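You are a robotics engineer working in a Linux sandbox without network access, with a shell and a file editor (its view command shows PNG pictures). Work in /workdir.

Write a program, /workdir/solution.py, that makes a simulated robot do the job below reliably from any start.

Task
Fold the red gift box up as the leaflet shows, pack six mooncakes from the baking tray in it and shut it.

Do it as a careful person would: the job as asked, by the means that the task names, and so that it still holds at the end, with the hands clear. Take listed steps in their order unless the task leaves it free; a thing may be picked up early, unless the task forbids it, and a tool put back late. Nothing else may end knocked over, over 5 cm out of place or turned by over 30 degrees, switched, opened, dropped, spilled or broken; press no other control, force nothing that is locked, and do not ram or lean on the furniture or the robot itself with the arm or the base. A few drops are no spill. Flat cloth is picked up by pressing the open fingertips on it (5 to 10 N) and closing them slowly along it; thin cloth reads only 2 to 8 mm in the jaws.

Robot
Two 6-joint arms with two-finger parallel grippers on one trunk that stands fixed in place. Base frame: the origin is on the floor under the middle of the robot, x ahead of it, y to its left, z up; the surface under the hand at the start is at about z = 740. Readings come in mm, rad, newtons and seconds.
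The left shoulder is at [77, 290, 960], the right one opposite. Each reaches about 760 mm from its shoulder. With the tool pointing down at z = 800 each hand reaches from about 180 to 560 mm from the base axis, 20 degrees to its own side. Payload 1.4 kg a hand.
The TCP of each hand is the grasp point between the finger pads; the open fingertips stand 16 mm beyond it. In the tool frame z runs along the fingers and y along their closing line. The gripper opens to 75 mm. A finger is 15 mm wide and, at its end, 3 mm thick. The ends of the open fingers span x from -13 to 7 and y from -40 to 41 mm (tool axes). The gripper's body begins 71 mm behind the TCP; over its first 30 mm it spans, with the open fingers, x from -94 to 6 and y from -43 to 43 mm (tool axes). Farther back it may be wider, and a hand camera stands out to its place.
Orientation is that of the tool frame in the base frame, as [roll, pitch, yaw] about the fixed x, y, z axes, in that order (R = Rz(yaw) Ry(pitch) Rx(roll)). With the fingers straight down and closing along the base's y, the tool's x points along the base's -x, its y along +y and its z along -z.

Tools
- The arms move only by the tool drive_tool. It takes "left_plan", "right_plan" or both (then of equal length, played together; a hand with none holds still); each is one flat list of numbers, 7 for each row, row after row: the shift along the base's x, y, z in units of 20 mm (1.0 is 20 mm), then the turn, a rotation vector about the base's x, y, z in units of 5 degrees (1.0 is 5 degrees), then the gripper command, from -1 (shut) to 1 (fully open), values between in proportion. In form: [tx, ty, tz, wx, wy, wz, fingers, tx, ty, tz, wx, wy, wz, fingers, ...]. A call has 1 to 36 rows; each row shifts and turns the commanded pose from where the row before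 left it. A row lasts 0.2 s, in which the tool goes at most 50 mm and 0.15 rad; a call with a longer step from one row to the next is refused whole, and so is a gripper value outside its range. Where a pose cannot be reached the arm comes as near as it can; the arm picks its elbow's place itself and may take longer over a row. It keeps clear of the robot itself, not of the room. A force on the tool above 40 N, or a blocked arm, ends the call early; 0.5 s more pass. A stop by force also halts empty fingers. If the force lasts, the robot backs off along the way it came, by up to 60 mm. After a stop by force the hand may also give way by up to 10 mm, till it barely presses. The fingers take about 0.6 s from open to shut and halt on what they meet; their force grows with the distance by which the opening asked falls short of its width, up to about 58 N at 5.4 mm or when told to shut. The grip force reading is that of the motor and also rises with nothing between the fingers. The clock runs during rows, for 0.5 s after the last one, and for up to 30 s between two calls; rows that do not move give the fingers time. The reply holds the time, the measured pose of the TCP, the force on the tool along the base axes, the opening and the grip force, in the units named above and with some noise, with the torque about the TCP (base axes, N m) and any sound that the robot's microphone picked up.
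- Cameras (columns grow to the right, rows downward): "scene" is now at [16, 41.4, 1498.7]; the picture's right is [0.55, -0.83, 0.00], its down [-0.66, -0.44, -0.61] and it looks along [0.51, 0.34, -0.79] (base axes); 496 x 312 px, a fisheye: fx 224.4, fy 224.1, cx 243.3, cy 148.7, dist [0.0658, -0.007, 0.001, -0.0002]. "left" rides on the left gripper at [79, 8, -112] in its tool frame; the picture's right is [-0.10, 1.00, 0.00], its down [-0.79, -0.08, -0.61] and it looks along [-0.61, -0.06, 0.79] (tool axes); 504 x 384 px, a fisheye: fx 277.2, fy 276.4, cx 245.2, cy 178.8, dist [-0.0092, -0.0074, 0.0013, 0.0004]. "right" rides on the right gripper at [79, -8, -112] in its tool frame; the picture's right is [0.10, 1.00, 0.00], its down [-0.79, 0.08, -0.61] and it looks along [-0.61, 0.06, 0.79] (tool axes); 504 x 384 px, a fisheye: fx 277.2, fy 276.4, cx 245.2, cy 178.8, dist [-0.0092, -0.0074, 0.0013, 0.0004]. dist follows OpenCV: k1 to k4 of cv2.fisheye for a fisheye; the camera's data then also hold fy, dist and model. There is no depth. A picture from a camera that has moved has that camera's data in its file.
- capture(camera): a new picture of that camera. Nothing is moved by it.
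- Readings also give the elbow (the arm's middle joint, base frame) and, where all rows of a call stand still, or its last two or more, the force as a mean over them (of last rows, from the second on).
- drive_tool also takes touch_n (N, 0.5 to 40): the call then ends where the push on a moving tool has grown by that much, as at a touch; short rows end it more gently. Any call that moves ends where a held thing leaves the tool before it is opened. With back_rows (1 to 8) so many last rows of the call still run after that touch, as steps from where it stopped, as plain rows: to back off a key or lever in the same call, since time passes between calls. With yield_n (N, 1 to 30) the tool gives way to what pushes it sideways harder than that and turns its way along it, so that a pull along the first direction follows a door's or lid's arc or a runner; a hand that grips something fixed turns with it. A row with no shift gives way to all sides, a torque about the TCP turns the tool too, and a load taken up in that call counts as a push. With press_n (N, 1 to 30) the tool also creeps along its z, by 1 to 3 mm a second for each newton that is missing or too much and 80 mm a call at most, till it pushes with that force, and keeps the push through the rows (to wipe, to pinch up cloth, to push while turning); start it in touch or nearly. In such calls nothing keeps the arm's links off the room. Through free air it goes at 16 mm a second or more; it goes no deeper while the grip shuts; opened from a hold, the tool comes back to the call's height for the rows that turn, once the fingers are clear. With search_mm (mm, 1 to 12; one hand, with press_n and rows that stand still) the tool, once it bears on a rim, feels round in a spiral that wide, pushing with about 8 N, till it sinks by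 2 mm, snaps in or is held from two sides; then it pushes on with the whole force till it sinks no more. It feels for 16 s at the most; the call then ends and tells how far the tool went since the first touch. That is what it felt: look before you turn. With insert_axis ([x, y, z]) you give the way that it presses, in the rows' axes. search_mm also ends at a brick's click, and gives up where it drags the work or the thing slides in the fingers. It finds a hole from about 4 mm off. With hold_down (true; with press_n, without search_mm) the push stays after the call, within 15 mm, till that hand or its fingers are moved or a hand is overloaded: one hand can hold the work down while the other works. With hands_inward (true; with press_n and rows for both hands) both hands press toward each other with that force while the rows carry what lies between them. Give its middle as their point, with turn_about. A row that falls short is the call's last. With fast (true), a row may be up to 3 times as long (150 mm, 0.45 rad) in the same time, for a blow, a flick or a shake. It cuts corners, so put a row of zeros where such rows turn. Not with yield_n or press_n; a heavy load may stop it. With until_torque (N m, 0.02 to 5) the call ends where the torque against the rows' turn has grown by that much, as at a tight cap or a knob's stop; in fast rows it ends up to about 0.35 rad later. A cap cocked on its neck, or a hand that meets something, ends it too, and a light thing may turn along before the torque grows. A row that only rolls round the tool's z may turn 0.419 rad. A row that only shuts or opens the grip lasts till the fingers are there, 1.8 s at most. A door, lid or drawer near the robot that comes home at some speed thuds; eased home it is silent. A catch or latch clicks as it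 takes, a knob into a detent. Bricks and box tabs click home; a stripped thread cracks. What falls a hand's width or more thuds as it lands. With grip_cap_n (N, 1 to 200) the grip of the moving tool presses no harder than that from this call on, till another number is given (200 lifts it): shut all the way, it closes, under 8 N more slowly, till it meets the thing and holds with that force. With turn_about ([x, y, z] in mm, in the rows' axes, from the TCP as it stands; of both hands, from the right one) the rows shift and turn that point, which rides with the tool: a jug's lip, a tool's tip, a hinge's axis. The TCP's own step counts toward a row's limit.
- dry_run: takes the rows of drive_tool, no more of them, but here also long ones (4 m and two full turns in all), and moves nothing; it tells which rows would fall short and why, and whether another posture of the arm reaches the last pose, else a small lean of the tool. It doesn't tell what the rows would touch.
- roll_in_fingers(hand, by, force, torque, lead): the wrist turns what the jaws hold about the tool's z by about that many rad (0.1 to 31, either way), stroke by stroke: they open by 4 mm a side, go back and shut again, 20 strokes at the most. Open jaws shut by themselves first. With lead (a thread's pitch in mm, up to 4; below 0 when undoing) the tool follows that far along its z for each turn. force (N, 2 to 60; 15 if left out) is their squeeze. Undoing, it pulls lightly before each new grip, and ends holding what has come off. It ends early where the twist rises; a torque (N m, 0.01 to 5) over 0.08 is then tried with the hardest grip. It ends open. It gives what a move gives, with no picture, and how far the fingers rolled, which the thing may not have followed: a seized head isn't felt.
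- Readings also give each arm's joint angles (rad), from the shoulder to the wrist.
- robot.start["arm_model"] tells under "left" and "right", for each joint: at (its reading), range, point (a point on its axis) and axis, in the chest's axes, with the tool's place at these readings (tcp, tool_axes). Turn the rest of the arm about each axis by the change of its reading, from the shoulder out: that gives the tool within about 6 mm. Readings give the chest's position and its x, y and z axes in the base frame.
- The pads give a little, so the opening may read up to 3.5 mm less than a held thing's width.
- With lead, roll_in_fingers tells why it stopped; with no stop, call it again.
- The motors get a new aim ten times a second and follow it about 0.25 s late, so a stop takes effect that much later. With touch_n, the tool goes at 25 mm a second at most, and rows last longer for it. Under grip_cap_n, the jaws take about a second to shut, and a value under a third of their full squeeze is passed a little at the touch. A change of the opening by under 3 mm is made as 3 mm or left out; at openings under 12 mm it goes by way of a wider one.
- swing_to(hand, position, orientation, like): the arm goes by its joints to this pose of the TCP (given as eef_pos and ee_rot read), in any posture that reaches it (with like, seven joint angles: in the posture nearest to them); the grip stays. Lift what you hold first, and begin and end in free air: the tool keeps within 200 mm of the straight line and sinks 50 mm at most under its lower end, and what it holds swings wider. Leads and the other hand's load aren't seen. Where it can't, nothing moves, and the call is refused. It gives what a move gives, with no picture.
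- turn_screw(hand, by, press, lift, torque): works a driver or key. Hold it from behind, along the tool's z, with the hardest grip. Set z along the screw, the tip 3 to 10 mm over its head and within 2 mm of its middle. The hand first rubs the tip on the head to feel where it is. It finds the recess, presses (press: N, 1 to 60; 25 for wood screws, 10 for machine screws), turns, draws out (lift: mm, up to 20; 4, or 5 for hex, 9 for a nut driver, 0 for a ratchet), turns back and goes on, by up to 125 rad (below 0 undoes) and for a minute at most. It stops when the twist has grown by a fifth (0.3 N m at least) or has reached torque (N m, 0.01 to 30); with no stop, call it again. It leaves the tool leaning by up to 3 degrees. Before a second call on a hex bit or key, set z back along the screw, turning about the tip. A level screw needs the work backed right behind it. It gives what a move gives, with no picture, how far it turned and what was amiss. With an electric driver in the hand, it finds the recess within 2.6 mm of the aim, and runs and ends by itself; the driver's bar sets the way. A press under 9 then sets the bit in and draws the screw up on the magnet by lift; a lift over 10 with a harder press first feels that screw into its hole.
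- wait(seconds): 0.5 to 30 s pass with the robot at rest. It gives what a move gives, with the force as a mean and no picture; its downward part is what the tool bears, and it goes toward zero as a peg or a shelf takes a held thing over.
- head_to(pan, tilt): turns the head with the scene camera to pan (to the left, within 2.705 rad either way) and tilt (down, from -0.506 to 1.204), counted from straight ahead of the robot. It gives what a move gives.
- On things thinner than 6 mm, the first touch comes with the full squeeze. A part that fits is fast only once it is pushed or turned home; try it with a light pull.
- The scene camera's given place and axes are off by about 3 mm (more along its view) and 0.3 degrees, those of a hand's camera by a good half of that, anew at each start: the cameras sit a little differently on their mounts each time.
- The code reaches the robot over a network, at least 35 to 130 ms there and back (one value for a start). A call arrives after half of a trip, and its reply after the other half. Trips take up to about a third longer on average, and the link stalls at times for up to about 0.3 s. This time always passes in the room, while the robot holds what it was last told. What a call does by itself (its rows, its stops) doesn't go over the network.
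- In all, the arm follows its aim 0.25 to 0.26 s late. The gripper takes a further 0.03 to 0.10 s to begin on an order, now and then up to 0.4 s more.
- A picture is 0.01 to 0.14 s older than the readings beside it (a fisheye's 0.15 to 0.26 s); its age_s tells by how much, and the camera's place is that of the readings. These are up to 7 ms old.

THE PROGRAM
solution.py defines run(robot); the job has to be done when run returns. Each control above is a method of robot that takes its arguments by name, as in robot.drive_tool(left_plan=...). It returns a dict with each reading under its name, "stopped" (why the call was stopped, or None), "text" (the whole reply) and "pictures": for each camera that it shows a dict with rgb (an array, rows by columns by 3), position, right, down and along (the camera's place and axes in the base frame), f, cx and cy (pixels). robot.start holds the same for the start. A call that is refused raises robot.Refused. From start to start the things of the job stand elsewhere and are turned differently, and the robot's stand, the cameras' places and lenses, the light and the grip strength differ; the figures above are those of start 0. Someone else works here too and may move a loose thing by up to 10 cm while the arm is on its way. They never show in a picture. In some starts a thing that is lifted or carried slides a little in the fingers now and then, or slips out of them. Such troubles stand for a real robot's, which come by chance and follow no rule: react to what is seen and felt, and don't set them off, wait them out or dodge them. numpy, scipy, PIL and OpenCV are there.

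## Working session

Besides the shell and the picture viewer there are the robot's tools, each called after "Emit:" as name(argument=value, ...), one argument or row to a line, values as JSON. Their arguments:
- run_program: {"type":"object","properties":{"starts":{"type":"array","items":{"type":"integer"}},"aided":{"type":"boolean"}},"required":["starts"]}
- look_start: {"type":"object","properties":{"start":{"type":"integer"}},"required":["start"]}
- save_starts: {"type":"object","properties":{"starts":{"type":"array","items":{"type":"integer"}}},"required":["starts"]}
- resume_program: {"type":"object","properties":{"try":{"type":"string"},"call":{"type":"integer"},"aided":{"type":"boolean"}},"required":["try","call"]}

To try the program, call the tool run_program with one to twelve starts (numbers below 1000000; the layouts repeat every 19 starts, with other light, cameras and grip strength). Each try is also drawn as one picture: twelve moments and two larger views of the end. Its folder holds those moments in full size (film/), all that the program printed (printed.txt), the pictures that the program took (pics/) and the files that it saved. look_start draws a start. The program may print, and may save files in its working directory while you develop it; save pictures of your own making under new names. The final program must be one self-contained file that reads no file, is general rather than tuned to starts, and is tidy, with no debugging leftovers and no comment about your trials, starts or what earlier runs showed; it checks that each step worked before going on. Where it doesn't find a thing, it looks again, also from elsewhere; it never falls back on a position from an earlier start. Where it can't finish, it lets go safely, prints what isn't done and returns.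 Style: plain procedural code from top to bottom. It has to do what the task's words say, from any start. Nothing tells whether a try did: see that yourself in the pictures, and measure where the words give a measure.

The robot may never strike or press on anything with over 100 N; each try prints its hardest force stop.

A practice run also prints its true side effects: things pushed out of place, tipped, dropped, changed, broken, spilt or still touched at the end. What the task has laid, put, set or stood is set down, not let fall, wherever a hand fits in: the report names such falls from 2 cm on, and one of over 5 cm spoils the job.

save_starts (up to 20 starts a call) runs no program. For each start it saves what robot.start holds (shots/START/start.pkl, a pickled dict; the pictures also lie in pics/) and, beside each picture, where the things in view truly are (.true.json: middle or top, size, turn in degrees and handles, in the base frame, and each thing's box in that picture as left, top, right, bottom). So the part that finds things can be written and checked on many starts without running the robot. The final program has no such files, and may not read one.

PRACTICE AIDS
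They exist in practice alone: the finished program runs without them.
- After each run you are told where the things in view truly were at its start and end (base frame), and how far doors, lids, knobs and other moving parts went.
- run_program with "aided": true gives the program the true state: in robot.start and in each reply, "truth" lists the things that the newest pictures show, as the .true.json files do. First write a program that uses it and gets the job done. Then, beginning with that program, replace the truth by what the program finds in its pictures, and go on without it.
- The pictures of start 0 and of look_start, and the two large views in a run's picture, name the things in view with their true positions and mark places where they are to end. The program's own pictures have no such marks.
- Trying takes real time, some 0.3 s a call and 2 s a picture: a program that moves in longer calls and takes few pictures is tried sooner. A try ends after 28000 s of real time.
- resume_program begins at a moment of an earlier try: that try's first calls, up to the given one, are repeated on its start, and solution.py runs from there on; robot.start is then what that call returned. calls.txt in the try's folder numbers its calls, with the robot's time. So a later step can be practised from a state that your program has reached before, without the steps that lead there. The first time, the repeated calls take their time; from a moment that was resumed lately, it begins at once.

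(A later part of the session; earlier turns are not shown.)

Emit:
run_program(
  starts=[125,126,127,128,129,130,131,132,133,134,135,136],
  aided=false,
)

```text
start 125: the program ran to its end; ended at 1353 s after 630 calls; force stops 0; side effects: none; picture: runs/118_start125/film.png
truly, at the start (base frame, mm): red gift box middle [423.0, 166.0, 741.0], turned -74.0 degrees; mooncake middle [540.0, -126.0, 756.0], turned 161.0 degrees; red gift box inside top [424.0, 167.0, 743.0], turned -74.0 degrees; mooncake middle [460.0, -131.0, 756.0], turned 127.0 degrees; mooncake middle [380.0, -136.0, 756.0], turned 93.0 degrees; mooncake middle [385.0, -215.0, 756.0], turned 110.0 degrees; mooncake middle [545.0, -206.0, 756.0], turned 178.0 degrees; mooncake middle [465.0, -211.0, 756.0], turned 144.0 degrees; red gift box inner wall middle [272.0, 124.0, 741.0], turned to -0.0 degrees (shut 90.0, open 0.0); red gift box wall top middle [298.0, 131.0, 741.0], turned to -0.0 degrees (shut 90.0, open 0.0); red gift box right front ear middle [358.0, 17.0, 741.0], turned to -0.0 degrees (shut 90.0, open 0.0); red gift box front wall middle [325.0, 139.0, 741.0], turned to -0.0 degrees (shut 90.0, open 0.0); red gift box right side middle [457.0, 45.0, 741.0], turned to 0.0 degrees (shut 90.0, open 0.0); baking tray middle [463.0, -171.0, 746.0], turned -87.0 degrees; red gift box left front ear middle [290.0, 260.0, 741.0], turned to -0.0 degrees (shut 90.0, open 0.0); red gift box left side middle [389.0, 288.0, 741.0], turned to 0.0 degrees (shut 90.0, open 0.0)
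truly, at the end (base frame, mm): red gift box inside top [362.0, 125.0, 743.0], turned -48.0 degrees; red gift box left side middle [293.0, 199.0, 766.0], turned to 90.3 degrees (shut 90.0, open 0.0); baking tray middle [463.0, -171.0, 746.0], turned -87.0 degrees; red gift box back wall middle [418.0, 177.0, 766.0], turned to 87.6 degrees (shut 90.0, open 0.0); red gift box lid middle [366.0, 129.0, 787.0], turned to 95.0 degrees (shut 90.0, open 0.0); red gift box wall top middle [307.0, 75.0, 791.0], turned to 81.1 degrees (shut 90.0, open 0.0); red gift box lid flap middle [313.0, 80.0, 764.0], turned to 84.7 degrees (shut 90.0, open 0.0); red gift box inner wall middle [310.0, 77.0, 767.0], turned to 98.0 degrees (shut 90.0, open 0.0); red gift box front wall middle [304.0, 72.0, 766.0], turned to 89.5 degrees (shut 90.0, open 0.0); yellow t-shirt middle [666.0, -362.0, 752.0], its own corners (two of the hem, then the upper outer ends) [[541.0, -291.0, 742.0], [554.0, -288.0, 752.0], [642.0, -372.0, 756.0], [647.0, -388.0, 745.0]], the middle of its top edge [568.0, -433.0, 749.0], 25% lying open; red gift box right lid wing middle [428.0, 58.0, 769.0], turned to 97.9 degrees (shut 90.0, open 0.0); red gift box right side middle [430.0, 49.0, 766.0], turned to 89.9 degrees (shut 90.0, open 0.0)
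truly, parts that move: red gift box inner wall turns from 90 (shut) to 0 (open) degrees: -0 at the start, -0 to 110.6 on the way, 98 at the end; red gift box wall top turns from 90 (shut) to 0 (open) degrees: -0 at the start, -0 to 98.4 on the way, 81.1 at the end; red gift box right front ear turns from 90 (shut) to 0 (open) degrees: -0 at the start, -34 to 148.2 on the way, 89.6 at the end; red gift box front wall turns from 90 (shut) to 0 (open) degrees: -0 at the start, -0 to 90.7 on the way, 89.5 at the end; red gift box right side turns from 90 (shut) to 0 (open) degrees: 0 at the start, 0 to 148.1 on the way, 89.9 at the end; red gift box left front ear turns from 90 (shut) to 0 (open) degrees: -0 at the start, -12.5 to 149.7 on the way, 89.6 at the end; red gift box left side turns from 90 (shut) to 0 (open) degrees: 0 at the start, 0 to 140.5 on the way, 90.3 at the end; red gift box left back ear turns from 90 (shut) to 0 (open) degrees: 0 at the start, -12.5 to 150.2 on the way, 89.5 at the end
Broken off while packing mooncake 5: a stroke was cut short.
The box is folded, packed with six mooncakes and shut.

start 126: the program ran to its end; ended at 1515 s after 710 calls; force stops 0; side effects: none; picture: runs/118_start126/film.png
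truly, at the start (base frame, mm): red gift box middle [353.0, 246.0, 741.0], turned -50.0 degrees; mooncake middle [661.0, 79.0, 756.0], turned -141.0 degrees; red gift box inside top [354.0, 247.0, 743.0], turned -50.0 degrees; mooncake middle [548.0, 80.0, 756.0], turned 168.0 degrees; mooncake middle [491.0, 24.0, 756.0], turned 134.0 degrees; mooncake middle [547.0, -33.0, 756.0], turned 151.0 degrees; mooncake middle [604.0, 23.0, 756.0], turned -175.0 degrees; mooncake middle [605.0, 136.0, 756.0], turned -158.0 degrees; red gift box front wall middle [276.0, 180.0, 741.0], turned to -0.0 degrees (shut 90.0, open 0.0); red gift box wall top middle [255.0, 162.0, 741.0], turned to -0.0 degrees (shut 90.0, open 0.0); red gift box left side middle [271.0, 342.0, 741.0], turned to 0.0 degrees (shut 90.0, open 0.0); red gift box back wall middle [430.0, 312.0, 741.0], turned to -0.0 degrees (shut 90.0, open 0.0); red gift box inner wall middle [234.0, 144.0, 741.0], turned to -0.0 degrees (shut 90.0, open 0.0); red gift box left front ear middle [193.0, 275.0, 741.0], turned to -0.0 degrees (shut 90.0, open 0.0); red gift box right side middle [435.0, 150.0, 741.0], turned to 0.0 degrees (shut 90.0, open 0.0); red gift box right front ear middle [357.0, 84.0, 741.0], turned to -0.0 degrees (shut 90.0, open 0.0)
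truly, at the end (base frame, mm): red gift box inside top [357.0, 131.0, 743.0], turned -46.0 degrees; red gift box left side middle [286.0, 203.0, 766.0], turned to 90.4 degrees (shut 90.0, open 0.0); red gift box left lid wing middle [294.0, 200.0, 769.0], turned to 102.1 degrees (shut 90.0, open 0.0); red gift box back wall middle [411.0, 183.0, 766.0], turned to 89.5 degrees (shut 90.0, open 0.0); red gift box lid middle [360.0, 134.0, 787.0], turned to 93.2 degrees (shut 90.0, open 0.0); red gift box wall top middle [303.0, 79.0, 791.0], turned to 89.5 degrees (shut 90.0, open 0.0); gift box leaflet middle [363.0, 757.0, 873.0], turned -33.0 degrees; red gift box lid flap middle [308.0, 84.0, 764.0], turned to 86.9 degrees (shut 90.0, open 0.0); red gift box front wall middle [300.0, 77.0, 766.0], turned to 89.4 degrees (shut 90.0, open 0.0); red gift box right lid wing middle [423.0, 65.0, 769.0], turned to 102.7 degrees (shut 90.0, open 0.0); red gift box right side middle [426.0, 57.0, 766.0], turned to 89.5 degrees (shut 90.0, open 0.0)
truly, parts that move: red gift box front wall turns from 90 (shut) to 0 (open) degrees: -0 at the start, -0 to 90.9 on the way, 89.4 at the end; red gift box wall top turns from 90 (shut) to 0 (open) degrees: -0 at the start, -0 to 97.7 on the way, 89.5 at the end; red gift box left side turns from 90 (shut) to 0 (open) degrees: 0 at the start, 0 to 149.3 on the way, 90.4 at the end; red gift box back wall turns from 90 (shut) to 0 (open) degrees: -0 at the start, -4.7 to 90.5 on the way, 89.5 at the end; red gift box inner wall turns from 90 (shut) to 0 (open) degrees: -0 at the start, -0 to 110 on the way, 89.6 at the end; red gift box left front ear turns from 90 (shut) to 0 (open) degrees: -0 at the start, -39.5 to 145.7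 on the way, 89.6 at the end; red gift box right side turns from 90 (shut) to 0 (open) degrees: 0 at the start, 0 to 139 on the way, 89.5 at the end; red gift box right front ear turns from 90 (shut) to 0 (open) degrees: -0 at the start, -9.4 to 144.1 on the way, 89.6 at the end
Broken off while folding the right back ear in: a stroke was cut short.
Broken off while packing mooncake 6: the cake has moved.
The box is folded, packed with six mooncakes and shut.

start 127: the program ran to its end; ended at 1474 s after 669 calls; force stops 0; side effects: none; picture: runs/118_start127/film.png
truly, at the start (base frame, mm): red gift box middle [252.0, 163.0, 741.0], turned -54.0 degrees; mooncake middle [496.0, -74.0, 756.0], turned -81.0 degrees; red gift box inside top [254.0, 164.0, 743.0], turned -54.0 degrees; mooncake middle [443.0, -133.0, 756.0], turned -98.0 degrees; mooncake middle [503.0, -187.0, 756.0], turned -132.0 degrees; mooncake middle [383.0, -80.0, 756.0], turned -64.0 degrees; mooncake middle [556.0, -127.0, 756.0], turned -115.0 degrees; mooncake middle [437.0, -20.0, 756.0], turned -47.0 degrees; red gift box right side middle [326.0, 60.0, 741.0], turned to 0.0 degrees (shut 90.0, open 0.0); red gift box right back ear middle [408.0, 119.0, 741.0], turned to 0.0 degrees (shut 90.0, open 0.0); red gift box back wall middle [335.0, 222.0, 741.0], turned to -0.0 degrees (shut 90.0, open 0.0); red gift box right front ear middle [243.0, 1.0, 741.0], turned to -0.0 degrees (shut 90.0, open 0.0); red gift box front wall middle [170.0, 104.0, 741.0], turned to -0.0 degrees (shut 90.0, open 0.0); red gift box wall top middle [148.0, 88.0, 741.0], turned to -0.0 degrees (shut 90.0, open 0.0); red gift box right lid wing middle [483.0, 186.0,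 741.0], turned to 0.0 degrees (shut 90.0, open 0.0); red gift box lid middle [413.0, 278.0, 741.0], turned to 0.0 degrees (shut 90.0, open 0.0)
truly, at the end (base frame, mm): red gift box inside top [348.0, 122.0, 743.0], turned -47.0 degrees; red gift box left lid wing middle [286.0, 193.0, 769.0], turned to 101.1 degrees (shut 90.0, open 0.0); red gift box left side middle [277.0, 195.0, 766.0], turned to 90.3 degrees (shut 90.0, open 0.0); gift box leaflet middle [282.0, 681.0, 873.0], turned -57.0 degrees; red gift box back wall middle [403.0, 174.0, 766.0], turned to 87.6 degrees (shut 90.0, open 0.0); red gift box lid middle [351.0, 126.0, 787.0], turned to 95.0 degrees (shut 90.0, open 0.0); baking tray middle [471.0, -107.0, 746.0], turned 48.0 degrees; red gift box wall top middle [293.0, 71.0, 791.0], turned to 90.1 degrees (shut 90.0, open 0.0); red gift box lid flap middle [299.0, 77.0, 764.0], turned to 84.7 degrees (shut 90.0, open 0.0); red gift box front wall middle [290.0, 69.0, 766.0], turned to 89.4 degrees (shut 90.0, open 0.0); red gift box right lid wing middle [414.0, 56.0, 769.0], turned to 98.2 degrees (shut 90.0, open 0.0); red gift box right side middle [416.0, 47.0, 766.0], turned to 90.3 degrees (shut 90.0, open 0.0)
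truly, parts that move: red gift box right side turns from 90 (shut) to 0 (open) degrees: 0 at the start, 0 to 143.9 on the way, 90.3 at the end; red gift box right back ear turns from 90 (shut) to 0 (open) degrees: 0 at the start, -21.7 to 153.6 on the way, 89.5 at the end; red gift box back wall turns from 90 (shut) to 0 (open) degrees: -0 at the start, -1.5 to 90.5 on the way, 87.6 at the end; red gift box right front ear turns from 90 (shut) to 0 (open) degrees: -0 at the start, -21.8 to 144.9 on the way, 89.6 at the end; red gift box front wall turns from 90 (shut) to 0 (open) degrees: -0 at the start, -0 to 90.9 on the way, 89.4 at the end; red gift box wall top turns from 90 (shut) to 0 (open) degrees: -0 at the start, -0 to 98.2 on the way, 90.1 at the end; red gift box right lid wing turns from 90 (shut) to 0 (open) degrees: 0 at the start, 0 to 166.6 on the way, 98.2 at the end; red gift box lid turns from 90 (shut) to 0 (open) degrees: 0 at the start, -1.8 to 95 on the way, 95 at the end
Broken off while packing mooncake 4: a stroke was cut short.
The box is folded, packed with six mooncakes and shut.

start 128: the program ran to its end; ended at 1641 s after 773 calls; force stops 0; side effects: none; picture: runs/118_start128/film.png
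truly, at the start (base frame, mm): red gift box middle [370.0, 162.0, 741.0], turned -115.0 degrees; mooncake middle [307.0, -108.0, 756.0], turned 87.0 degrees; red gift box inside top [372.0, 161.0, 743.0], turned -115.0 degrees; mooncake middle [467.0, -116.0, 756.0], turned 155.0 degrees; mooncake middle [387.0, -112.0, 756.0], turned 121.0 degrees; mooncake middle [463.0, -196.0, 756.0], turned 172.0 degrees; mooncake middle [303.0, -188.0, 756.0], turned 104.0 degrees; mooncake middle [383.0, -192.0, 756.0], turned 138.0 degrees; red gift box right side middle [317.0, 47.0, 741.0], turned to 0.0 degrees (shut 90.0, open 0.0); red gift box right front ear middle [224.0, 91.0, 741.0], turned to -0.0 degrees (shut 90.0, open 0.0); red gift box front wall middle [278.0, 204.0, 741.0], turned to -0.0 degrees (shut 90.0, open 0.0); red gift box wall top middle [253.0, 216.0, 741.0], turned to -0.0 degrees (shut 90.0, open 0.0); red gift box inner wall middle [228.0, 228.0, 741.0], turned to -0.0 degrees (shut 90.0, open 0.0); red gift box right back ear middle [408.0, 5.0, 741.0], turned to 0.0 degrees (shut 90.0, open 0.0); red gift box back wall middle [462.0, 119.0, 741.0], turned to -0.0 degrees (shut 90.0, open 0.0); red gift box left side middle [423.0, 276.0, 741.0], turned to 0.0 degrees (shut 90.0, open 0.0)
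truly, at the end (base frame, mm): baking tray middle [385.0, -152.0, 746.0], turned -93.0 degrees; red gift box left side middle [278.0, 193.0, 766.0], turned to 89.9 degrees (shut 90.0, open 0.0); red gift box back wall middle [404.0, 170.0, 766.0], turned to 87.3 degrees (shut 90.0, open 0.0); yellow t-shirt middle [566.0, -362.0, 752.0], its own corners (two of the hem, then the upper outer ends) [[441.0, -291.0, 742.0], [454.0, -288.0, 752.0], [542.0, -372.0, 756.0], [547.0, -388.0, 745.0]], the middle of its top edge [468.0, -433.0, 749.0], 25% lying open; red gift box lid middle [351.0, 122.0, 793.0], turned to 90.9 degrees (shut 90.0, open 0.0); red gift box wall top middle [291.0, 68.0, 791.0], turned to 80.2 degrees (shut 90.0, open 0.0); red gift box lid flap middle [298.0, 74.0, 775.0], turned to 88.5 degrees (shut 90.0, open 0.0); red gift box inner wall middle [294.0, 71.0, 768.0], turned to 98.8 degrees (shut 90.0, open 0.0); red gift box front wall middle [289.0, 66.0, 766.0], turned to 89.5 degrees (shut 90.0, open 0.0); red gift box right side middle [414.0, 42.0, 766.0], turned to 89.6 degrees (shut 90.0, open 0.0); red gift box right lid wing middle [411.0, 51.0, 774.0], turned to 101.2 degrees (shut 90.0, open 0.0)
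truly, parts that move: red gift box right side turns from 90 (shut) to 0 (open) degrees: 0 at the start, 0 to 145.4 on the way, 89.6 at the end; red gift box right front ear turns from 90 (shut) to 0 (open) degrees: -0 at the start, -11.2 to 144.8 on the way, 89.6 at the end; red gift box front wall turns from 90 (shut) to 0 (open) degrees: -0 at the start, -0 to 90.8 on the way, 89.5 at the end; red gift box wall top turns from 90 (shut) to 0 (open) degrees: -0 at the start, -0 to 97.8 on the way, 80.2 at the end; red gift box inner wall turns from 90 (shut) to 0 (open) degrees: -0 at the start, -0 to 109.1 on the way, 98.8 at the end; red gift box right back ear turns from 90 (shut) to 0 (open) degrees: 0 at the start, -25.7 to 150.5 on the way, 89.4 at the end; red gift box back wall turns from 90 (shut) to 0 (open) degrees: -0 at the start, -1.4 to 90.5 on the way, 87.3 at the end; red gift box left side turns from 90 (shut) to 0 (open) degrees: 0 at the start, 0 to 156.9 on the way, 89.9 at the end
Broken off while packing mooncake 1: a stroke was cut short.
Broken off while packing mooncake 2: the cake has moved.
Broken off while packing mooncake 3: the cake has moved.
Broken off while packing mooncake 4: a stroke was cut short.
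Broken off while packing mooncake 4: the cake has moved.
Broken off while packing mooncake 5: the cake has moved.
Broken off while packing mooncake 5: the cake has moved.
The box is folded, packed with six mooncakes and shut.

start 129: the program ran to its end; ended at 1510 s after 671 calls; force stops 0; side effects: none; picture: runs/118_start129/film.png
truly, at the start (base frame, mm): red gift box middle [295.0, 119.0, 741.0], turned -39.0 degrees; mooncake middle [490.0, -47.0, 756.0], turned 32.0 degrees; red gift box inside top [296.0, 120.0, 743.0], turned -39.0 degrees; mooncake middle [508.0, -225.0, 756.0], turned 117.0 degrees; mooncake middle [423.0, -89.0, 756.0], turned 49.0 degrees; mooncake middle [465.0, -157.0, 756.0], turned 83.0 degrees; mooncake middle [576.0, -182.0, 756.0], turned 100.0 degrees; mooncake middle [533.0, -114.0, 756.0], turned 66.0 degrees; red gift box front wall middle [231.0, 40.0, 741.0], turned to -0.0 degrees (shut 90.0, open 0.0); red gift box wall top middle [214.0, 18.0, 741.0], turned to -0.0 degrees (shut 90.0, open 0.0); red gift box left side middle [197.0, 198.0, 741.0], turned to 0.0 degrees (shut 90.0, open 0.0); red gift box inner wall middle [196.0, -3.0, 741.0], turned to -0.0 degrees (shut 90.0, open 0.0); red gift box left front ear middle [133.0, 119.0, 741.0], turned to -0.0 degrees (shut 90.0, open 0.0); red gift box back wall middle [359.0, 197.0, 741.0], turned to -0.0 degrees (shut 90.0, open 0.0); red gift box right side middle [393.0, 39.0, 741.0], turned to 0.0 degrees (shut 90.0, open 0.0); red gift box right front ear middle [328.0, -40.0, 741.0], turned to -0.0 degrees (shut 90.0, open 0.0)
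truly, at the end (base frame, mm): red gift box inside top [355.0, 123.0, 743.0], turned -47.0 degrees; gift box leaflet middle [349.0, 652.0, 873.0], turned -43.0 degrees; red gift box left lid wing middle [293.0, 194.0, 769.0], turned to 99.9 degrees (shut 90.0, open 0.0); red gift box left side middle [284.0, 196.0, 766.0], turned to 90.7 degrees (shut 90.0, open 0.0); red gift box back wall middle [410.0, 175.0, 766.0], turned to 87.6 degrees (shut 90.0, open 0.0); red gift box lid middle [359.0, 127.0, 787.0], turned to 95.0 degrees (shut 90.0, open 0.0); baking tray middle [499.0, -137.0, 746.0], turned -147.0 degrees; red gift box wall top middle [300.0, 72.0, 791.0], turned to 80.5 degrees (shut 90.0, open 0.0); red gift box lid flap middle [306.0, 77.0, 764.0], turned to 84.7 degrees (shut 90.0, open 0.0); red gift box inner wall middle [303.0, 74.0, 768.0], turned to 98.5 degrees (shut 90.0, open 0.0); red gift box front wall middle [298.0, 69.0, 766.0], turned to 89.5 degrees (shut 90.0, open 0.0); red gift box right side middle [423.0, 49.0, 766.0], turned to 91.5 degrees (shut 90.0, open 0.0)
truly, parts that move: red gift box front wall turns from 90 (shut) to 0 (open) degrees: -0 at the start, -0 to 90.7 on the way, 89.5 at the end; red gift box wall top turns from 90 (shut) to 0 (open) degrees: -0 at the start, -0 to 98.1 on the way, 80.5 at the end; red gift box left side turns from 90 (shut) to 0 (open) degrees: 0 at the start, 0 to 146.5 on the way, 90.7 at the end; red gift box inner wall turns from 90 (shut) to 0 (open) degrees: -0 at the start, -0 to 109.3 on the way, 98.5 at the end; red gift box left front ear turns from 90 (shut) to 0 (open) degrees: -0 at the start, -12.8 to 150.9 on the way, 89.6 at the end; red gift box back wall turns from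 90 (shut) to 0 (open) degrees: -0 at the start, -1.3 to 90.5 on the way, 87.6 at the end; red gift box right side turns from 90 (shut) to 0 (open) degrees: 0 at the start, 0 to 146.3 on the way, 91.5 at the end; red gift box right front ear turns from 90 (shut) to 0 (open) degrees: -0 at the start, -27.9 to 144.6 on the way, 89.6 at the end
Broken off while packing mooncake 1: a stroke was cut short.
The box is folded, packed with six mooncakes and shut.

start 130: the program ran to its end; ended at 1664 s after 781 calls; force stops 1, the hardest at 48 N; side effects: none; picture: runs/118_start130/film.png
truly, at the start (base frame, mm): red gift box middle [284.0, 142.0, 741.0], turned -50.0 degrees; mooncake middle [490.0, -178.0, 756.0], turned 152.0 degrees; red gift box inside top [285.0, 143.0, 743.0], turned -50.0 degrees; mooncake middle [546.0, -122.0, 756.0], turned -174.0 degrees; mooncake middle [547.0, -9.0, 756.0], turned -157.0 degrees; mooncake middle [433.0, -121.0, 756.0], turned 135.0 degrees; mooncake middle [603.0, -65.0, 756.0], turned -140.0 degrees; mooncake middle [490.0, -65.0, 756.0], turned 169.0 degrees; red gift box front wall middle [206.0, 78.0, 741.0], turned to -0.0 degrees (shut 90.0, open 0.0); red gift box wall top middle [184.0, 60.0, 741.0], turned to -0.0 degrees (shut 90.0, open 0.0); red gift box right front ear middle [285.0, -20.0, 741.0], turned to -0.0 degrees (shut 90.0, open 0.0); red gift box inner wall middle [163.0, 42.0, 741.0], turned to -0.0 degrees (shut 90.0, open 0.0); red gift box right side middle [364.0, 45.0, 741.0], turned to 0.0 degrees (shut 90.0, open 0.0); red gift box back wall middle [362.0, 207.0, 741.0], turned to -0.0 degrees (shut 90.0, open 0.0); red gift box left front ear middle [124.0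, 174.0, 741.0], turned to -0.0 degrees (shut 90.0, open 0.0); red gift box left side middle [203.0, 239.0, 741.0], turned to 0.0 degrees (shut 90.0, open 0.0)
truly, at the end (base frame, mm): red gift box inside top [347.0, 128.0, 743.0], turned -47.0 degrees; gift box leaflet middle [303.0, 655.0, 873.0], turned -51.0 degrees; red gift box left lid wing middle [285.0, 198.0, 769.0], turned to 103.1 degrees (shut 90.0, open 0.0); red gift box left side middle [276.0, 201.0, 766.0], turned to 90.2 degrees (shut 90.0, open 0.0); red gift box back wall middle [402.0, 180.0, 766.0], turned to 87.7 degrees (shut 90.0, open 0.0); red gift box lid middle [350.0, 131.0, 787.0], turned to 95.0 degrees (shut 90.0, open 0.0); red gift box wall top middle [292.0, 76.0, 791.0], turned to 79.7 degrees (shut 90.0, open 0.0); baking tray middle [520.0, -96.0, 746.0], turned -45.0 degrees; red gift box lid flap middle [298.0, 82.0, 764.0], turned to 84.8 degrees (shut 90.0, open 0.0); red gift box inner wall middle [294.0, 79.0, 768.0], turned to 99.4 degrees (shut 90.0, open 0.0); red gift box front wall middle [289.0, 74.0, 766.0], turned to 89.5 degrees (shut 90.0, open 0.0); red gift box right side middle [414.0, 53.0, 766.0], turned to 91.4 degrees (shut 90.0, open 0.0)
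truly, parts that move: red gift box front wall turns from 90 (shut) to 0 (open) degrees: -0 at the start, -0 to 90.7 on the way, 89.5 at the end; red gift box wall top turns from 90 (shut) to 0 (open) degrees: -0 at the start, -0 to 98.2 on the way, 79.7 at the end; red gift box right front ear turns from 90 (shut) to 0 (open) degrees: -0 at the start, -12.2 to 154 on the way, 89.6 at the end; red gift box inner wall turns from 90 (shut) to 0 (open) degrees: -0 at the start, -0 to 109 on the way, 99.4 at the end; red gift box right side turns from 90 (shut) to 0 (open) degrees: 0 at the start, 0 to 140.4 on the way, 91.4 at the end; red gift box back wall turns from 90 (shut) to 0 (open) degrees: -0 at the start, -1.3 to 90.5 on the way, 87.7 at the end; red gift box left front ear turns from 90 (shut) to 0 (open) degrees: -0 at the start, -14.1 to 146.6 on the way, 89.6 at the end; red gift box left side turns from 90 (shut) to 0 (open) degrees: 0 at the start, 0 to 141.3 on the way, 90.2 at the end
Broken off while folding the left front ear in: a stroke was cut short.
Broken off while packing mooncake 6: the cake has moved.
The box is folded, packed with six mooncakes and shut.

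start 131: the program ran to its end; ended at 1478 s after 696 calls; force stops 0; side effects: none; picture: runs/118_start131/film.png
truly, at the start (base frame, mm): red gift box middle [395.0, 232.0, 741.0], turned -46.0 degrees; mooncake middle [578.0, 64.0, 756.0], turned -160.0 degrees; red gift box inside top [396.0, 233.0, 743.0], turned -46.0 degrees; mooncake middle [519.0, 10.0, 756.0], turned 166.0 degrees; mooncake middle [573.0, -49.0, 756.0], turned -177.0 degrees; mooncake middle [632.0, 4.0, 756.0], turned -143.0 degrees; mooncake middle [514.0, -103.0, 756.0], turned 149.0 degrees; mooncake middle [460.0, -44.0, 756.0], turned 132.0 degrees; red gift box wall top middle [301.0, 143.0, 741.0], turned to -0.0 degrees (shut 90.0, open 0.0); red gift box front wall middle [322.0, 162.0, 741.0], turned to -0.0 degrees (shut 90.0, open 0.0); red gift box inner wall middle [282.0, 124.0, 741.0], turned to -0.0 degrees (shut 90.0, open 0.0); red gift box left front ear middle [233.0, 252.0, 741.0], turned to -0.0 degrees (shut 90.0, open 0.0); red gift box right front ear middle [408.0, 70.0, 741.0], turned to -0.0 degrees (shut 90.0, open 0.0); red gift box left side middle [307.0, 323.0, 741.0], turned to 0.0 degrees (shut 90.0, open 0.0); red gift box right side middle [482.0, 141.0, 741.0], turned to 0.0 degrees (shut 90.0, open 0.0); red gift box back wall middle [468.0, 302.0, 741.0], turned to -0.0 degrees (shut 90.0, open 0.0)
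truly, at the end (base frame, mm): red gift box inside top [363.0, 141.0, 743.0], turned -47.0 degrees; red gift box left side middle [293.0, 215.0, 766.0], turned to 89.6 degrees (shut 90.0, open 0.0); red gift box left lid wing middle [301.0, 211.0, 769.0], turned to 101.8 degrees (shut 90.0, open 0.0); red gift box back wall middle [419.0, 192.0, 766.0], turned to 89.3 degrees (shut 90.0, open 0.0); red gift box lid middle [366.0, 144.0, 787.0], turned to 93.3 degrees (shut 90.0, open 0.0); gift box leaflet middle [416.0, 707.0, 873.0], turned -40.0 degrees; red gift box wall top middle [308.0, 90.0, 791.0], turned to 82.3 degrees (shut 90.0, open 0.0); red gift box inner wall middle [311.0, 93.0, 767.0], turned to 96.8 degrees (shut 90.0, open 0.0); red gift box lid flap middle [314.0, 95.0, 764.0], turned to 86.7 degrees (shut 90.0, open 0.0); red gift box front wall middle [306.0, 88.0, 766.0], turned to 89.5 degrees (shut 90.0, open 0.0); red gift box right lid wing middle [428.0, 74.0, 769.0], turned to 100.4 degrees (shut 90.0, open 0.0); red gift box right side middle [431.0, 65.0, 766.0], turned to 89.5 degrees (shut 90.0, open 0.0)
truly, parts that move: red gift box wall top turns from 90 (shut) to 0 (open) degrees: -0 at the start, -0 to 98.4 on the way, 82.3 at the end; red gift box front wall turns from 90 (shut) to 0 (open) degrees: -0 at the start, -0 to 90.9 on the way, 89.5 at the end; red gift box inner wall turns from 90 (shut) to 0 (open) degrees: -0 at the start, -0 to 108.9 on the way, 96.8 at the end; red gift box left front ear turns from 90 (shut) to 0 (open) degrees: -0 at the start, -26.9 to 146 on the way, 89.6 at the end; red gift box right front ear turns from 90 (shut) to 0 (open) degrees: -0 at the start, -9.4 to 149.8 on the way, 89.6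 at the end; red gift box left side turns from 90 (shut) to 0 (open) degrees: 0 at the start, 0 to 145.8 on the way, 89.6 at the end; red gift box right side turns from 90 (shut) to 0 (open) degrees: 0 at the start, 0 to 139 on the way, 89.5 at the end; red gift box back wall turns from 90 (shut) to 0 (open) degrees: -0 at the start, -3.5 to 90.5 on the way, 89.3 at the end
The box is folded, packed with six mooncakes and shut.

start 132: the program ran to its end; ended at 1465 s after 669 calls; force stops 0; side effects: none; picture: runs/118_start132/film.png
truly, at the start (base frame, mm): red gift box middle [373.0, 197.0, 741.0], turned -74.0 degrees; mooncake middle [477.0, -68.0, 756.0], turned 163.0 degrees; red gift box inside top [374.0, 197.0, 743.0], turned -74.0 degrees; mooncake middle [397.0, -75.0, 756.0], turned 129.0 degrees; mooncake middle [404.0, -155.0, 756.0], turned 146.0 degrees; mooncake middle [317.0, -82.0, 756.0], turned 95.0 degrees; mooncake middle [324.0, -162.0, 756.0], turned 112.0 degrees; mooncake middle [484.0, -148.0, 756.0], turned -180.0 degrees; red gift box front wall middle [275.0, 169.0, 741.0], turned to -0.0 degrees (shut 90.0, open 0.0); red gift box right front ear middle [308.0, 48.0, 741.0], turned to -0.0 degrees (shut 90.0, open 0.0); red gift box wall top middle [248.0, 162.0, 741.0], turned to -0.0 degrees (shut 90.0, open 0.0); baking tray middle [400.0, -115.0, 746.0], turned -85.0 degrees; red gift box right side middle [407.0, 75.0, 741.0], turned to 0.0 degrees (shut 90.0, open 0.0); red gift box inner wall middle [222.0, 154.0, 741.0], turned to -0.0 degrees (shut 90.0, open 0.0); red gift box back wall middle [470.0, 224.0, 741.0], turned to -0.0 degrees (shut 90.0, open 0.0); red gift box right back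 ear middle [504.0, 103.0, 741.0], turned to 0.0 degrees (shut 90.0, open 0.0)
truly, at the end (base frame, mm): red gift box inside top [348.0, 126.0, 743.0], turned -48.0 degrees; red gift box left side middle [279.0, 201.0, 766.0], turned to 89.6 degrees (shut 90.0, open 0.0); baking tray middle [400.0, -115.0, 746.0], turned -85.0 degrees; red gift box back wall middle [405.0, 176.0, 766.0], turned to 89.1 degrees (shut 90.0, open 0.0); red gift box lid middle [351.0, 129.0, 787.0], turned to 93.5 degrees (shut 90.0, open 0.0); red gift box wall top middle [292.0, 76.0, 791.0], turned to 87.3 degrees (shut 90.0, open 0.0); yellow t-shirt middle [616.0, -312.0, 752.0], its own corners (two of the hem, then the upper outer ends) [[491.0, -241.0, 742.0], [504.0, -238.0, 752.0], [592.0, -322.0, 756.0], [597.0, -338.0, 745.0]], the middle of its top edge [518.0, -383.0, 749.0], 25% lying open; red gift box lid flap middle [298.0, 81.0, 764.0], turned to 86.5 degrees (shut 90.0, open 0.0); red gift box inner wall middle [295.0, 79.0, 767.0], turned to 91.9 degrees (shut 90.0, open 0.0); red gift box front wall middle [290.0, 74.0, 766.0], turned to 89.4 degrees (shut 90.0, open 0.0); red gift box right lid wing middle [413.0, 56.0, 768.0], turned to 95.4 degrees (shut 90.0, open 0.0); red gift box right side middle [415.0, 49.0, 766.0], turned to 89.5 degrees (shut 90.0, open 0.0)
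truly, parts that move: red gift box front wall turns from 90 (shut) to 0 (open) degrees: -0 at the start, -0 to 90.6 on the way, 89.4 at the end; red gift box right front ear turns from 90 (shut) to 0 (open) degrees: -0 at the start, -73 to 144.7 on the way, 89.6 at the end; red gift box wall top turns from 90 (shut) to 0 (open) degrees: -0 at the start, -0 to 98.5 on the way, 87.3 at the end; red gift box right side turns from 90 (shut) to 0 (open) degrees: 0 at the start, 0 to 159.1 on the way, 89.5 at the end; red gift box inner wall turns from 90 (shut) to 0 (open) degrees: -0 at the start, -0 to 109.9 on the way, 91.9 at the end; red gift box back wall turns from 90 (shut) to 0 (open) degrees: -0 at the start, -1.3 to 90.5 on the way, 89.1 at the end; red gift box right back ear turns from 90 (shut) to 0 (open) degrees: 0 at the start, -73 to 153.4 on the way, 89.5 at the end; red gift box left side turns from 90 (shut) to 0 (open) degrees: 0 at the start, 0 to 140 on the way, 89.6 at the end
The box is folded, packed with six mooncakes and shut.

start 133: the program ran to its end; ended at 1355 s after 612 calls; force stops 0; side effects: none; picture: runs/118_start133/film.png
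truly, at the start (base frame, mm): red gift box middle [405.0, 160.0, 741.0], turned -85.0 degrees; mooncake middle [405.0, -167.0, 756.0], turned 140.0 degrees; red gift box inside top [407.0, 160.0, 743.0], turned -85.0 degrees; mooncake middle [325.0, -166.0, 756.0], turned 106.0 degrees; mooncake middle [327.0, -86.0, 756.0], turned 89.0 degrees; mooncake middle [407.0, -87.0, 756.0], turned 123.0 degrees; mooncake middle [485.0, -169.0, 756.0], turned 174.0 degrees; mooncake middle [487.0, -89.0, 756.0], turned 157.0 degrees; red gift box right front ear middle [315.0, 25.0, 741.0], turned to -0.0 degrees (shut 90.0, open 0.0); red gift box front wall middle [304.0, 150.0, 741.0], turned to -0.0 degrees (shut 90.0, open 0.0); red gift box wall top middle [277.0, 148.0, 741.0], turned to -0.0 degrees (shut 90.0, open 0.0); red gift box right side middle [417.0, 34.0, 741.0], turned to 0.0 degrees (shut 90.0, open 0.0); red gift box inner wall middle [249.0, 145.0, 741.0], turned to -0.0 degrees (shut 90.0, open 0.0); red gift box right back ear middle [517.0, 44.0, 741.0], turned to 0.0 degrees (shut 90.0, open 0.0); baking tray middle [406.0, -127.0, 746.0], turned -91.0 degrees; red gift box back wall middle [506.0, 169.0, 741.0], turned to -0.0 degrees (shut 90.0, open 0.0)
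truly, at the end (base frame, mm): red gift box inside top [354.0, 137.0, 743.0], turned -44.0 degrees; red gift box left lid wing middle [289.0, 204.0, 769.0], turned to 101.7 degrees (shut 90.0, open 0.0); red gift box left side middle [280.0, 206.0, 766.0], turned to 90.0 degrees (shut 90.0, open 0.0); baking tray middle [406.0, -127.0, 746.0], turned -91.0 degrees; red gift box back wall middle [407.0, 191.0, 766.0], turned to 87.6 degrees (shut 90.0, open 0.0); red gift box lid middle [357.0, 141.0, 787.0], turned to 95.0 degrees (shut 90.0, open 0.0); yellow t-shirt middle [616.0, -312.0, 752.0], its own corners (two of the hem, then the upper outer ends) [[491.0, -241.0, 742.0], [504.0, -238.0, 752.0], [592.0, -322.0, 756.0], [597.0, -338.0, 745.0]], the middle of its top edge [518.0, -383.0, 749.0], 25% lying open; red gift box wall top middle [301.0, 83.0, 791.0], turned to 81.6 degrees (shut 90.0, open 0.0); red gift box lid flap middle [307.0, 89.0, 764.0], turned to 84.7 degrees (shut 90.0, open 0.0); red gift box inner wall middle [304.0, 86.0, 767.0], turned to 97.5 degrees (shut 90.0, open 0.0); red gift box front wall middle [299.0, 81.0, 766.0], turned to 89.5 degrees (shut 90.0, open 0.0); red gift box right lid wing middle [423.0, 74.0, 769.0], turned to 101.2 degrees (shut 90.0, open 0.0); red gift box right side middle [425.0, 65.0, 766.0], turned to 89.9 degrees (shut 90.0, open 0.0)
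truly, parts that move: red gift box right front ear turns from 90 (shut) to 0 (open) degrees: -0 at the start, -27.9 to 149.8 on the way, 89.6 at the end; red gift box front wall turns from 90 (shut) to 0 (open) degrees: -0 at the start, -0 to 90.6 on the way, 89.5 at the end; red gift box wall top turns from 90 (shut) to 0 (open) degrees: -0 at the start, -0 to 98.4 on the way, 81.6 at the end; red gift box right side turns from 90 (shut) to 0 (open) degrees: 0 at the start, 0 to 146.2 on the way, 89.9 at the end; red gift box inner wall turns from 90 (shut) to 0 (open) degrees: -0 at the start, -0 to 107.6 on the way, 97.5 at the end; red gift box right back ear turns from 90 (shut) to 0 (open) degrees: 0 at the start, -27.9 to 153.3 on the way, 89.4 at the end; red gift box back wall turns from 90 (shut) to 0 (open) degrees: -0 at the start, -1.3 to 90.5 on the way, 87.6 at the end; red gift box left front ear turns from 90 (shut) to 0 (open) degrees: -0 at the start, -72 to 149.8 on the way, 89.6 at the end
Broken off while rolling the front wall over the ears: a stroke was cut short.
The box is folded, packed with six mooncakes and shut.

start 134: the program ran to its end; ended at 1575 s after 715 calls; force stops 0; side effects: none; picture: runs/118_start134/film.png
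truly, at the start (base frame, mm): red gift box middle [365.0, 271.0, 741.0], turned -74.0 degrees; mooncake middle [495.0, -54.0, 756.0], turned -115.0 degrees; red gift box inside top [366.0, 272.0, 743.0], turned -74.0 degrees; mooncake middle [454.0, 15.0, 756.0], turned -81.0 degrees; mooncake middle [523.0, 56.0, 756.0], turned -64.0 degrees; mooncake middle [564.0, -13.0, 756.0], turned -98.0 degrees; mooncake middle [605.0, -82.0, 756.0], turned -132.0 degrees; mooncake middle [536.0, -122.0, 756.0], turned -149.0 degrees; red gift box right side middle [399.0, 150.0, 741.0], turned to 0.0 degrees (shut 90.0, open 0.0); red gift box right front ear middle [300.0, 122.0, 741.0], turned to -0.0 degrees (shut 90.0, open 0.0); red gift box front wall middle [267.0, 244.0, 741.0], turned to -0.0 degrees (shut 90.0, open 0.0); red gift box wall top middle [240.0, 236.0, 741.0], turned to -0.0 degrees (shut 90.0, open 0.0); red gift box right back ear middle [496.0, 178.0, 741.0], turned to 0.0 degrees (shut 90.0, open 0.0); red gift box inner wall middle [214.0, 229.0, 741.0], turned to -0.0 degrees (shut 90.0, open 0.0); red gift box back wall middle [462.0, 299.0, 741.0], turned to -0.0 degrees (shut 90.0, open 0.0); red gift box left side middle [330.0, 393.0, 741.0], turned to 0.0 degrees (shut 90.0, open 0.0)
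truly, at the end (base frame, mm): red gift box inside top [326.0, 146.0, 743.0], turned -47.0 degrees; red gift box left side middle [256.0, 219.0, 766.0], turned to 90.2 degrees (shut 90.0, open 0.0); red gift box back wall middle [381.0, 197.0, 766.0], turned to 89.6 degrees (shut 90.0, open 0.0); red gift box lid middle [329.0, 148.0, 787.0], turned to 93.0 degrees (shut 90.0, open 0.0); red gift box wall top middle [271.0, 95.0, 791.0], turned to 82.2 degrees (shut 90.0, open 0.0); red gift box inner wall middle [274.0, 97.0, 767.0], turned to 96.9 degrees (shut 90.0, open 0.0); red gift box lid flap middle [276.0, 100.0, 764.0], turned to 87.1 degrees (shut 90.0, open 0.0); gift box leaflet middle [300.0, 760.0, 873.0], turned -31.0 degrees; red gift box front wall middle [269.0, 93.0, 766.0], turned to 89.5 degrees (shut 90.0, open 0.0); red gift box right lid wing middle [391.0, 77.0, 769.0], turned to 98.2 degrees (shut 90.0, open 0.0); red gift box right side middle [394.0, 70.0, 766.0], turned to 89.5 degrees (shut 90.0, open 0.0); baking tray middle [530.0, -34.0, 746.0], turned 30.0 degrees
truly, parts that move: red gift box right side turns from 90 (shut) to 0 (open) degrees: 0 at the start, 0 to 148.3 on the way, 89.5 at the end; red gift box right front ear turns from 90 (shut) to 0 (open) degrees: -0 at the start, -35.1 to 160 on the way, 89.6 at the end; red gift box front wall turns from 90 (shut) to 0 (open) degrees: -0 at the start, -0 to 90.6 on the way, 89.5 at the end; red gift box wall top turns from 90 (shut) to 0 (open) degrees: -0 at the start, -0 to 98.4 on the way, 82.2 at the end; red gift box right back ear turns from 90 (shut) to 0 (open) degrees: 0 at the start, -16.9 to 149.9 on the way, 89.6 at the end; red gift box inner wall turns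 from 90 (shut) to 0 (open) degrees: -0 at the start, -0 to 110.2 on the way, 96.9 at the end; red gift box back wall turns from 90 (shut) to 0 (open) degrees: -0 at the start, -2.5 to 90.5 on the way, 89.6 at the end; red gift box left side turns from 90 (shut) to 0 (open) degrees: 0 at the start, 0 to 146.3 on the way, 90.2 at the end
Broken off while folding the right back ear in: a stroke was cut short.
The box is folded, packed with six mooncakes and shut.

start 135: the program ran to its end; ended at 1379 s after 609 calls; force stops 0; side effects: none; picture: runs/118_start135/film.png
truly, at the start (base frame, mm): red gift box middle [438.0, 181.0, 741.0], turned -72.0 degrees; mooncake middle [402.0, -154.0, 756.0], turned 135.0 degrees; red gift box inside top [439.0, 182.0, 743.0], turned -72.0 degrees; mooncake middle [322.0, -145.0, 756.0], turned 101.0 degrees; mooncake middle [410.0, -74.0, 756.0], turned 118.0 degrees; mooncake middle [330.0, -66.0, 756.0], turned 84.0 degrees; mooncake middle [489.0, -82.0, 756.0], turned 152.0 degrees; mooncake middle [481.0, -162.0, 756.0], turned 169.0 degrees; baking tray middle [406.0, -114.0, 746.0], turned -96.0 degrees; red gift box wall top middle [315.0, 142.0, 741.0], turned to -0.0 degrees (shut 90.0, open 0.0); red gift box inner wall middle [289.0, 133.0, 741.0], turned to -0.0 degrees (shut 90.0, open 0.0); red gift box front wall middle [341.0, 150.0, 741.0], turned to -0.0 degrees (shut 90.0, open 0.0); red gift box right front ear middle [379.0, 30.0, 741.0], turned to -0.0 degrees (shut 90.0, open 0.0); red gift box left front ear middle [302.0, 270.0, 741.0], turned to -0.0 degrees (shut 90.0, open 0.0); red gift box right side middle [476.0, 61.0, 741.0], turned to 0.0 degrees (shut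 90.0, open 0.0); red gift box left side middle [399.0, 301.0, 741.0], turned to 0.0 degrees (shut 90.0, open 0.0)
truly, at the end (base frame, mm): red gift box inside top [353.0, 122.0, 743.0], turned -49.0 degrees; red gift box left side middle [285.0, 198.0, 766.0], turned to 90.0 degrees (shut 90.0, open 0.0); baking tray middle [406.0, -114.0, 746.0], turned -96.0 degrees; red gift box back wall middle [410.0, 172.0, 766.0], turned to 87.6 degrees (shut 90.0, open 0.0); red gift box lid middle [357.0, 126.0, 787.0], turned to 95.0 degrees (shut 90.0, open 0.0); red gift box wall top middle [296.0, 73.0, 791.0], turned to 80.5 degrees (shut 90.0, open 0.0); yellow t-shirt middle [616.0, -312.0, 752.0], its own corners (two of the hem, then the upper outer ends) [[491.0, -241.0, 742.0], [504.0, -238.0, 752.0], [592.0, -322.0, 756.0], [597.0, -338.0, 745.0]], the middle of its top edge [518.0, -383.0, 749.0], 25% lying open; red gift box lid flap middle [302.0, 78.0, 764.0], turned to 84.7 degrees (shut 90.0, open 0.0); red gift box inner wall middle [299.0, 75.0, 768.0], turned to 98.6 degrees (shut 90.0, open 0.0); red gift box front wall middle [294.0, 71.0, 766.0], turned to 89.5 degrees (shut 90.0, open 0.0); red gift box right lid wing middle [417.0, 54.0, 769.0], turned to 99.1 degrees (shut 90.0, open 0.0)
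truly, parts that move: red gift box wall top turns from 90 (shut) to 0 (open) degrees: -0 at the start, -0 to 97.8 on the way, 80.5 at the end; red gift box inner wall turns from 90 (shut) to 0 (open) degrees: -0 at the start, -0 to 108.8 on the way, 98.6 at the end; red gift box front wall turns from 90 (shut) to 0 (open) degrees: -0 at the start, -0 to 90.6 on the way, 89.5 at the end; red gift box right front ear turns from 90 (shut) to 0 (open) degrees: -0 at the start, -48.4 to 144.3 on the way, 89.6 at the end; red gift box left front ear turns from 90 (shut) to 0 (open) degrees: -0 at the start, -11.4 to 144.4 on the way, 89.6 at the end; red gift box right side turns from 90 (shut) to 0 (open) degrees: 0 at the start, 0 to 151.8 on the way, 90.1 at the end; red gift box left side turns from 90 (shut) to 0 (open) degrees: 0 at the start, 0 to 140 on the way, 90 at the end; red gift box left back ear turns from 90 (shut) to 0 (open) degrees: 0 at the start, -11.4 to 149.3 on the way, 89.4 at the end
Broken off while folding the right front ear in: a panel has moved.
The box is folded, packed with six mooncakes and shut.

start 136: the program ran to its end; ended at 1588 s after 690 calls; force stops 0; side effects: none; picture: runs/118_start136/film.png
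truly, at the start (base frame, mm): red gift box middle [357.0, 171.0, 741.0], turned -82.0 degrees; mooncake middle [305.0, -79.0, 756.0], turned 96.0 degrees; red gift box inside top [359.0, 171.0, 743.0], turned -82.0 degrees; mooncake middle [394.0, -149.0, 756.0], turned 147.0 degrees; mooncake middle [464.0, -61.0, 756.0], turned 164.0 degrees; mooncake middle [473.0, -140.0, 756.0], turned -179.0 degrees; mooncake middle [385.0, -70.0, 756.0], turned 130.0 degrees; mooncake middle [314.0, -158.0, 756.0], turned 113.0 degrees; red gift box front wall middle [257.0, 156.0, 741.0], turned to -0.0 degrees (shut 90.0, open 0.0); red gift box wall top middle [229.0, 152.0, 741.0], turned to -0.0 degrees (shut 90.0, open 0.0); red gift box inner wall middle [202.0, 148.0, 741.0], turned to -0.0 degrees (shut 90.0, open 0.0); baking tray middle [389.0, -109.0, 746.0], turned -84.0 degrees; red gift box right front ear middle [274.0, 31.0, 741.0], turned to -0.0 degrees (shut 90.0, open 0.0); red gift box right side middle [375.0, 46.0, 741.0], turned to 0.0 degrees (shut 90.0, open 0.0); red gift box left front ear middle [237.0, 281.0, 741.0], turned to -0.0 degrees (shut 90.0, open 0.0); red gift box left side middle [339.0, 296.0, 741.0], turned to 0.0 degrees (shut 90.0, open 0.0)
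truly, at the end (base frame, mm): red gift box inside top [344.0, 126.0, 743.0], turned -47.0 degrees; red gift box left side middle [275.0, 199.0, 766.0], turned to 91.5 degrees (shut 90.0, open 0.0); baking tray middle [389.0, -109.0, 746.0], turned -84.0 degrees; red gift box back wall middle [399.0, 177.0, 766.0], turned to 89.7 degrees (shut 90.0, open 0.0); red gift box lid middle [347.0, 128.0, 787.0], turned to 92.9 degrees (shut 90.0, open 0.0); yellow t-shirt middle [616.0, -312.0, 752.0], its own corners (two of the hem, then the upper outer ends) [[491.0, -241.0, 742.0], [504.0, -238.0, 752.0], [592.0, -322.0, 756.0], [597.0, -338.0, 745.0]], the middle of its top edge [518.0, -383.0, 749.0], 25% lying open; red gift box wall top middle [289.0, 75.0, 791.0], turned to 89.4 degrees (shut 90.0, open 0.0); red gift box lid flap middle [295.0, 80.0, 764.0], turned to 87.2 degrees (shut 90.0, open 0.0); red gift box front wall middle [287.0, 72.0, 766.0], turned to 89.4 degrees (shut 90.0, open 0.0); red gift box right lid wing middle [409.0, 58.0, 769.0], turned to 98.9 degrees (shut 90.0, open 0.0); red gift box right side middle [412.0, 50.0, 766.0], turned to 89.5 degrees (shut 90.0, open 0.0)
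truly, parts that move: red gift box front wall turns from 90 (shut) to 0 (open) degrees: -0 at the start, -0 to 90.7 on the way, 89.4 at the end; red gift box wall top turns from 90 (shut) to 0 (open) degrees: -0 at the start, -0 to 98.2 on the way, 89.4 at the end; red gift box inner wall turns from 90 (shut) to 0 (open) degrees: -0 at the start, -0 to 108.8 on the way, 89.8 at the end; red gift box right front ear turns from 90 (shut) to 0 (open) degrees: -0 at the start, -25.5 to 147.2 on the way, 89.6 at the end; red gift box right side turns from 90 (shut) to 0 (open) degrees: 0 at the start, 0 to 145.3 on the way, 89.5 at the end; red gift box left front ear turns from 90 (shut) to 0 (open) degrees: -0 at the start, -47.5 to 146.8 on the way, 89.6 at the end; red gift box left side turns from 90 (shut) to 0 (open) degrees: 0 at the start, 0 to 151.4 on the way, 91.5 at the end; red gift box left back ear turns from 90 (shut) to 0 (open) degrees: 0 at the start, -47.5 to 151.6 on the way, 89.6 at the end
The box is folded, packed with six mooncakes and shut.
```

```bash
cd /workdir; cmp solution.py final_118.py && echo same; grep -n -E "log\(|trace\(|#D|truth|pickle|open\(" solution.py; ls runs/118_start128 runs/118_start128/film; ls runs/118_start128/pics | grep png | tail -75 | tr '\n' ' '
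```

```text
same
56:    c = (np.trace(rot) - 1) / 2
runs/118_start128:
calls.txt
film
film.png
pics
printed.txt
solution.py

runs/118_start128/film:
00_0s.png
01_238s.png
02_710s.png
03_1004s.png
04_1214s.png
05_1303s.png
06_1343s.png
07_1404s.png
08_1463s.png
09_1486s.png
10_1549s.png
11_1641s.png
575_right.png 580_right.png 581_scene.png 585_right.png 587_scene.png 589_scene.png 591_scene.png 592_left.png 593_right.png 595_left.png 598_right.png 602_right.png 608_right.png 611_scene.png 613_scene.png 615_scene.png 618_right.png 621_right.png 626_right.png 631_right.png 633_scene.png 635_scene.png 637_scene.png 640_left.png 647_left.png 654_scene.png 656_scene.png 658_scene.png 659_left.png 660_right.png 663_left.png 666_scene.png 668_scene.png 670_scene.png 671_left.png 672_right.png 675_left.png 680_left.png 685_left.png 689_left.png 691_scene.png 693_scene.png 695_scene.png 696_left.png 697_right.png 700_left.png 703_scene.png 705_scene.png 707_scene.png 708_left.png 709_right.png 712_left.png 715_scene.png 717_scene.png 719_scene.png 720_left.png 721_right.png 724_right.png 727_right.png 732_right.png 733_scene.png 739_right.png 741_scene.png 743_right.png 749_right.png 754_right.png 758_right.png 760_scene.png 762_left.png 773_right.png 783_left.png 795_scene.png 797_left.png 802_left.png 804_scene.png 
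```

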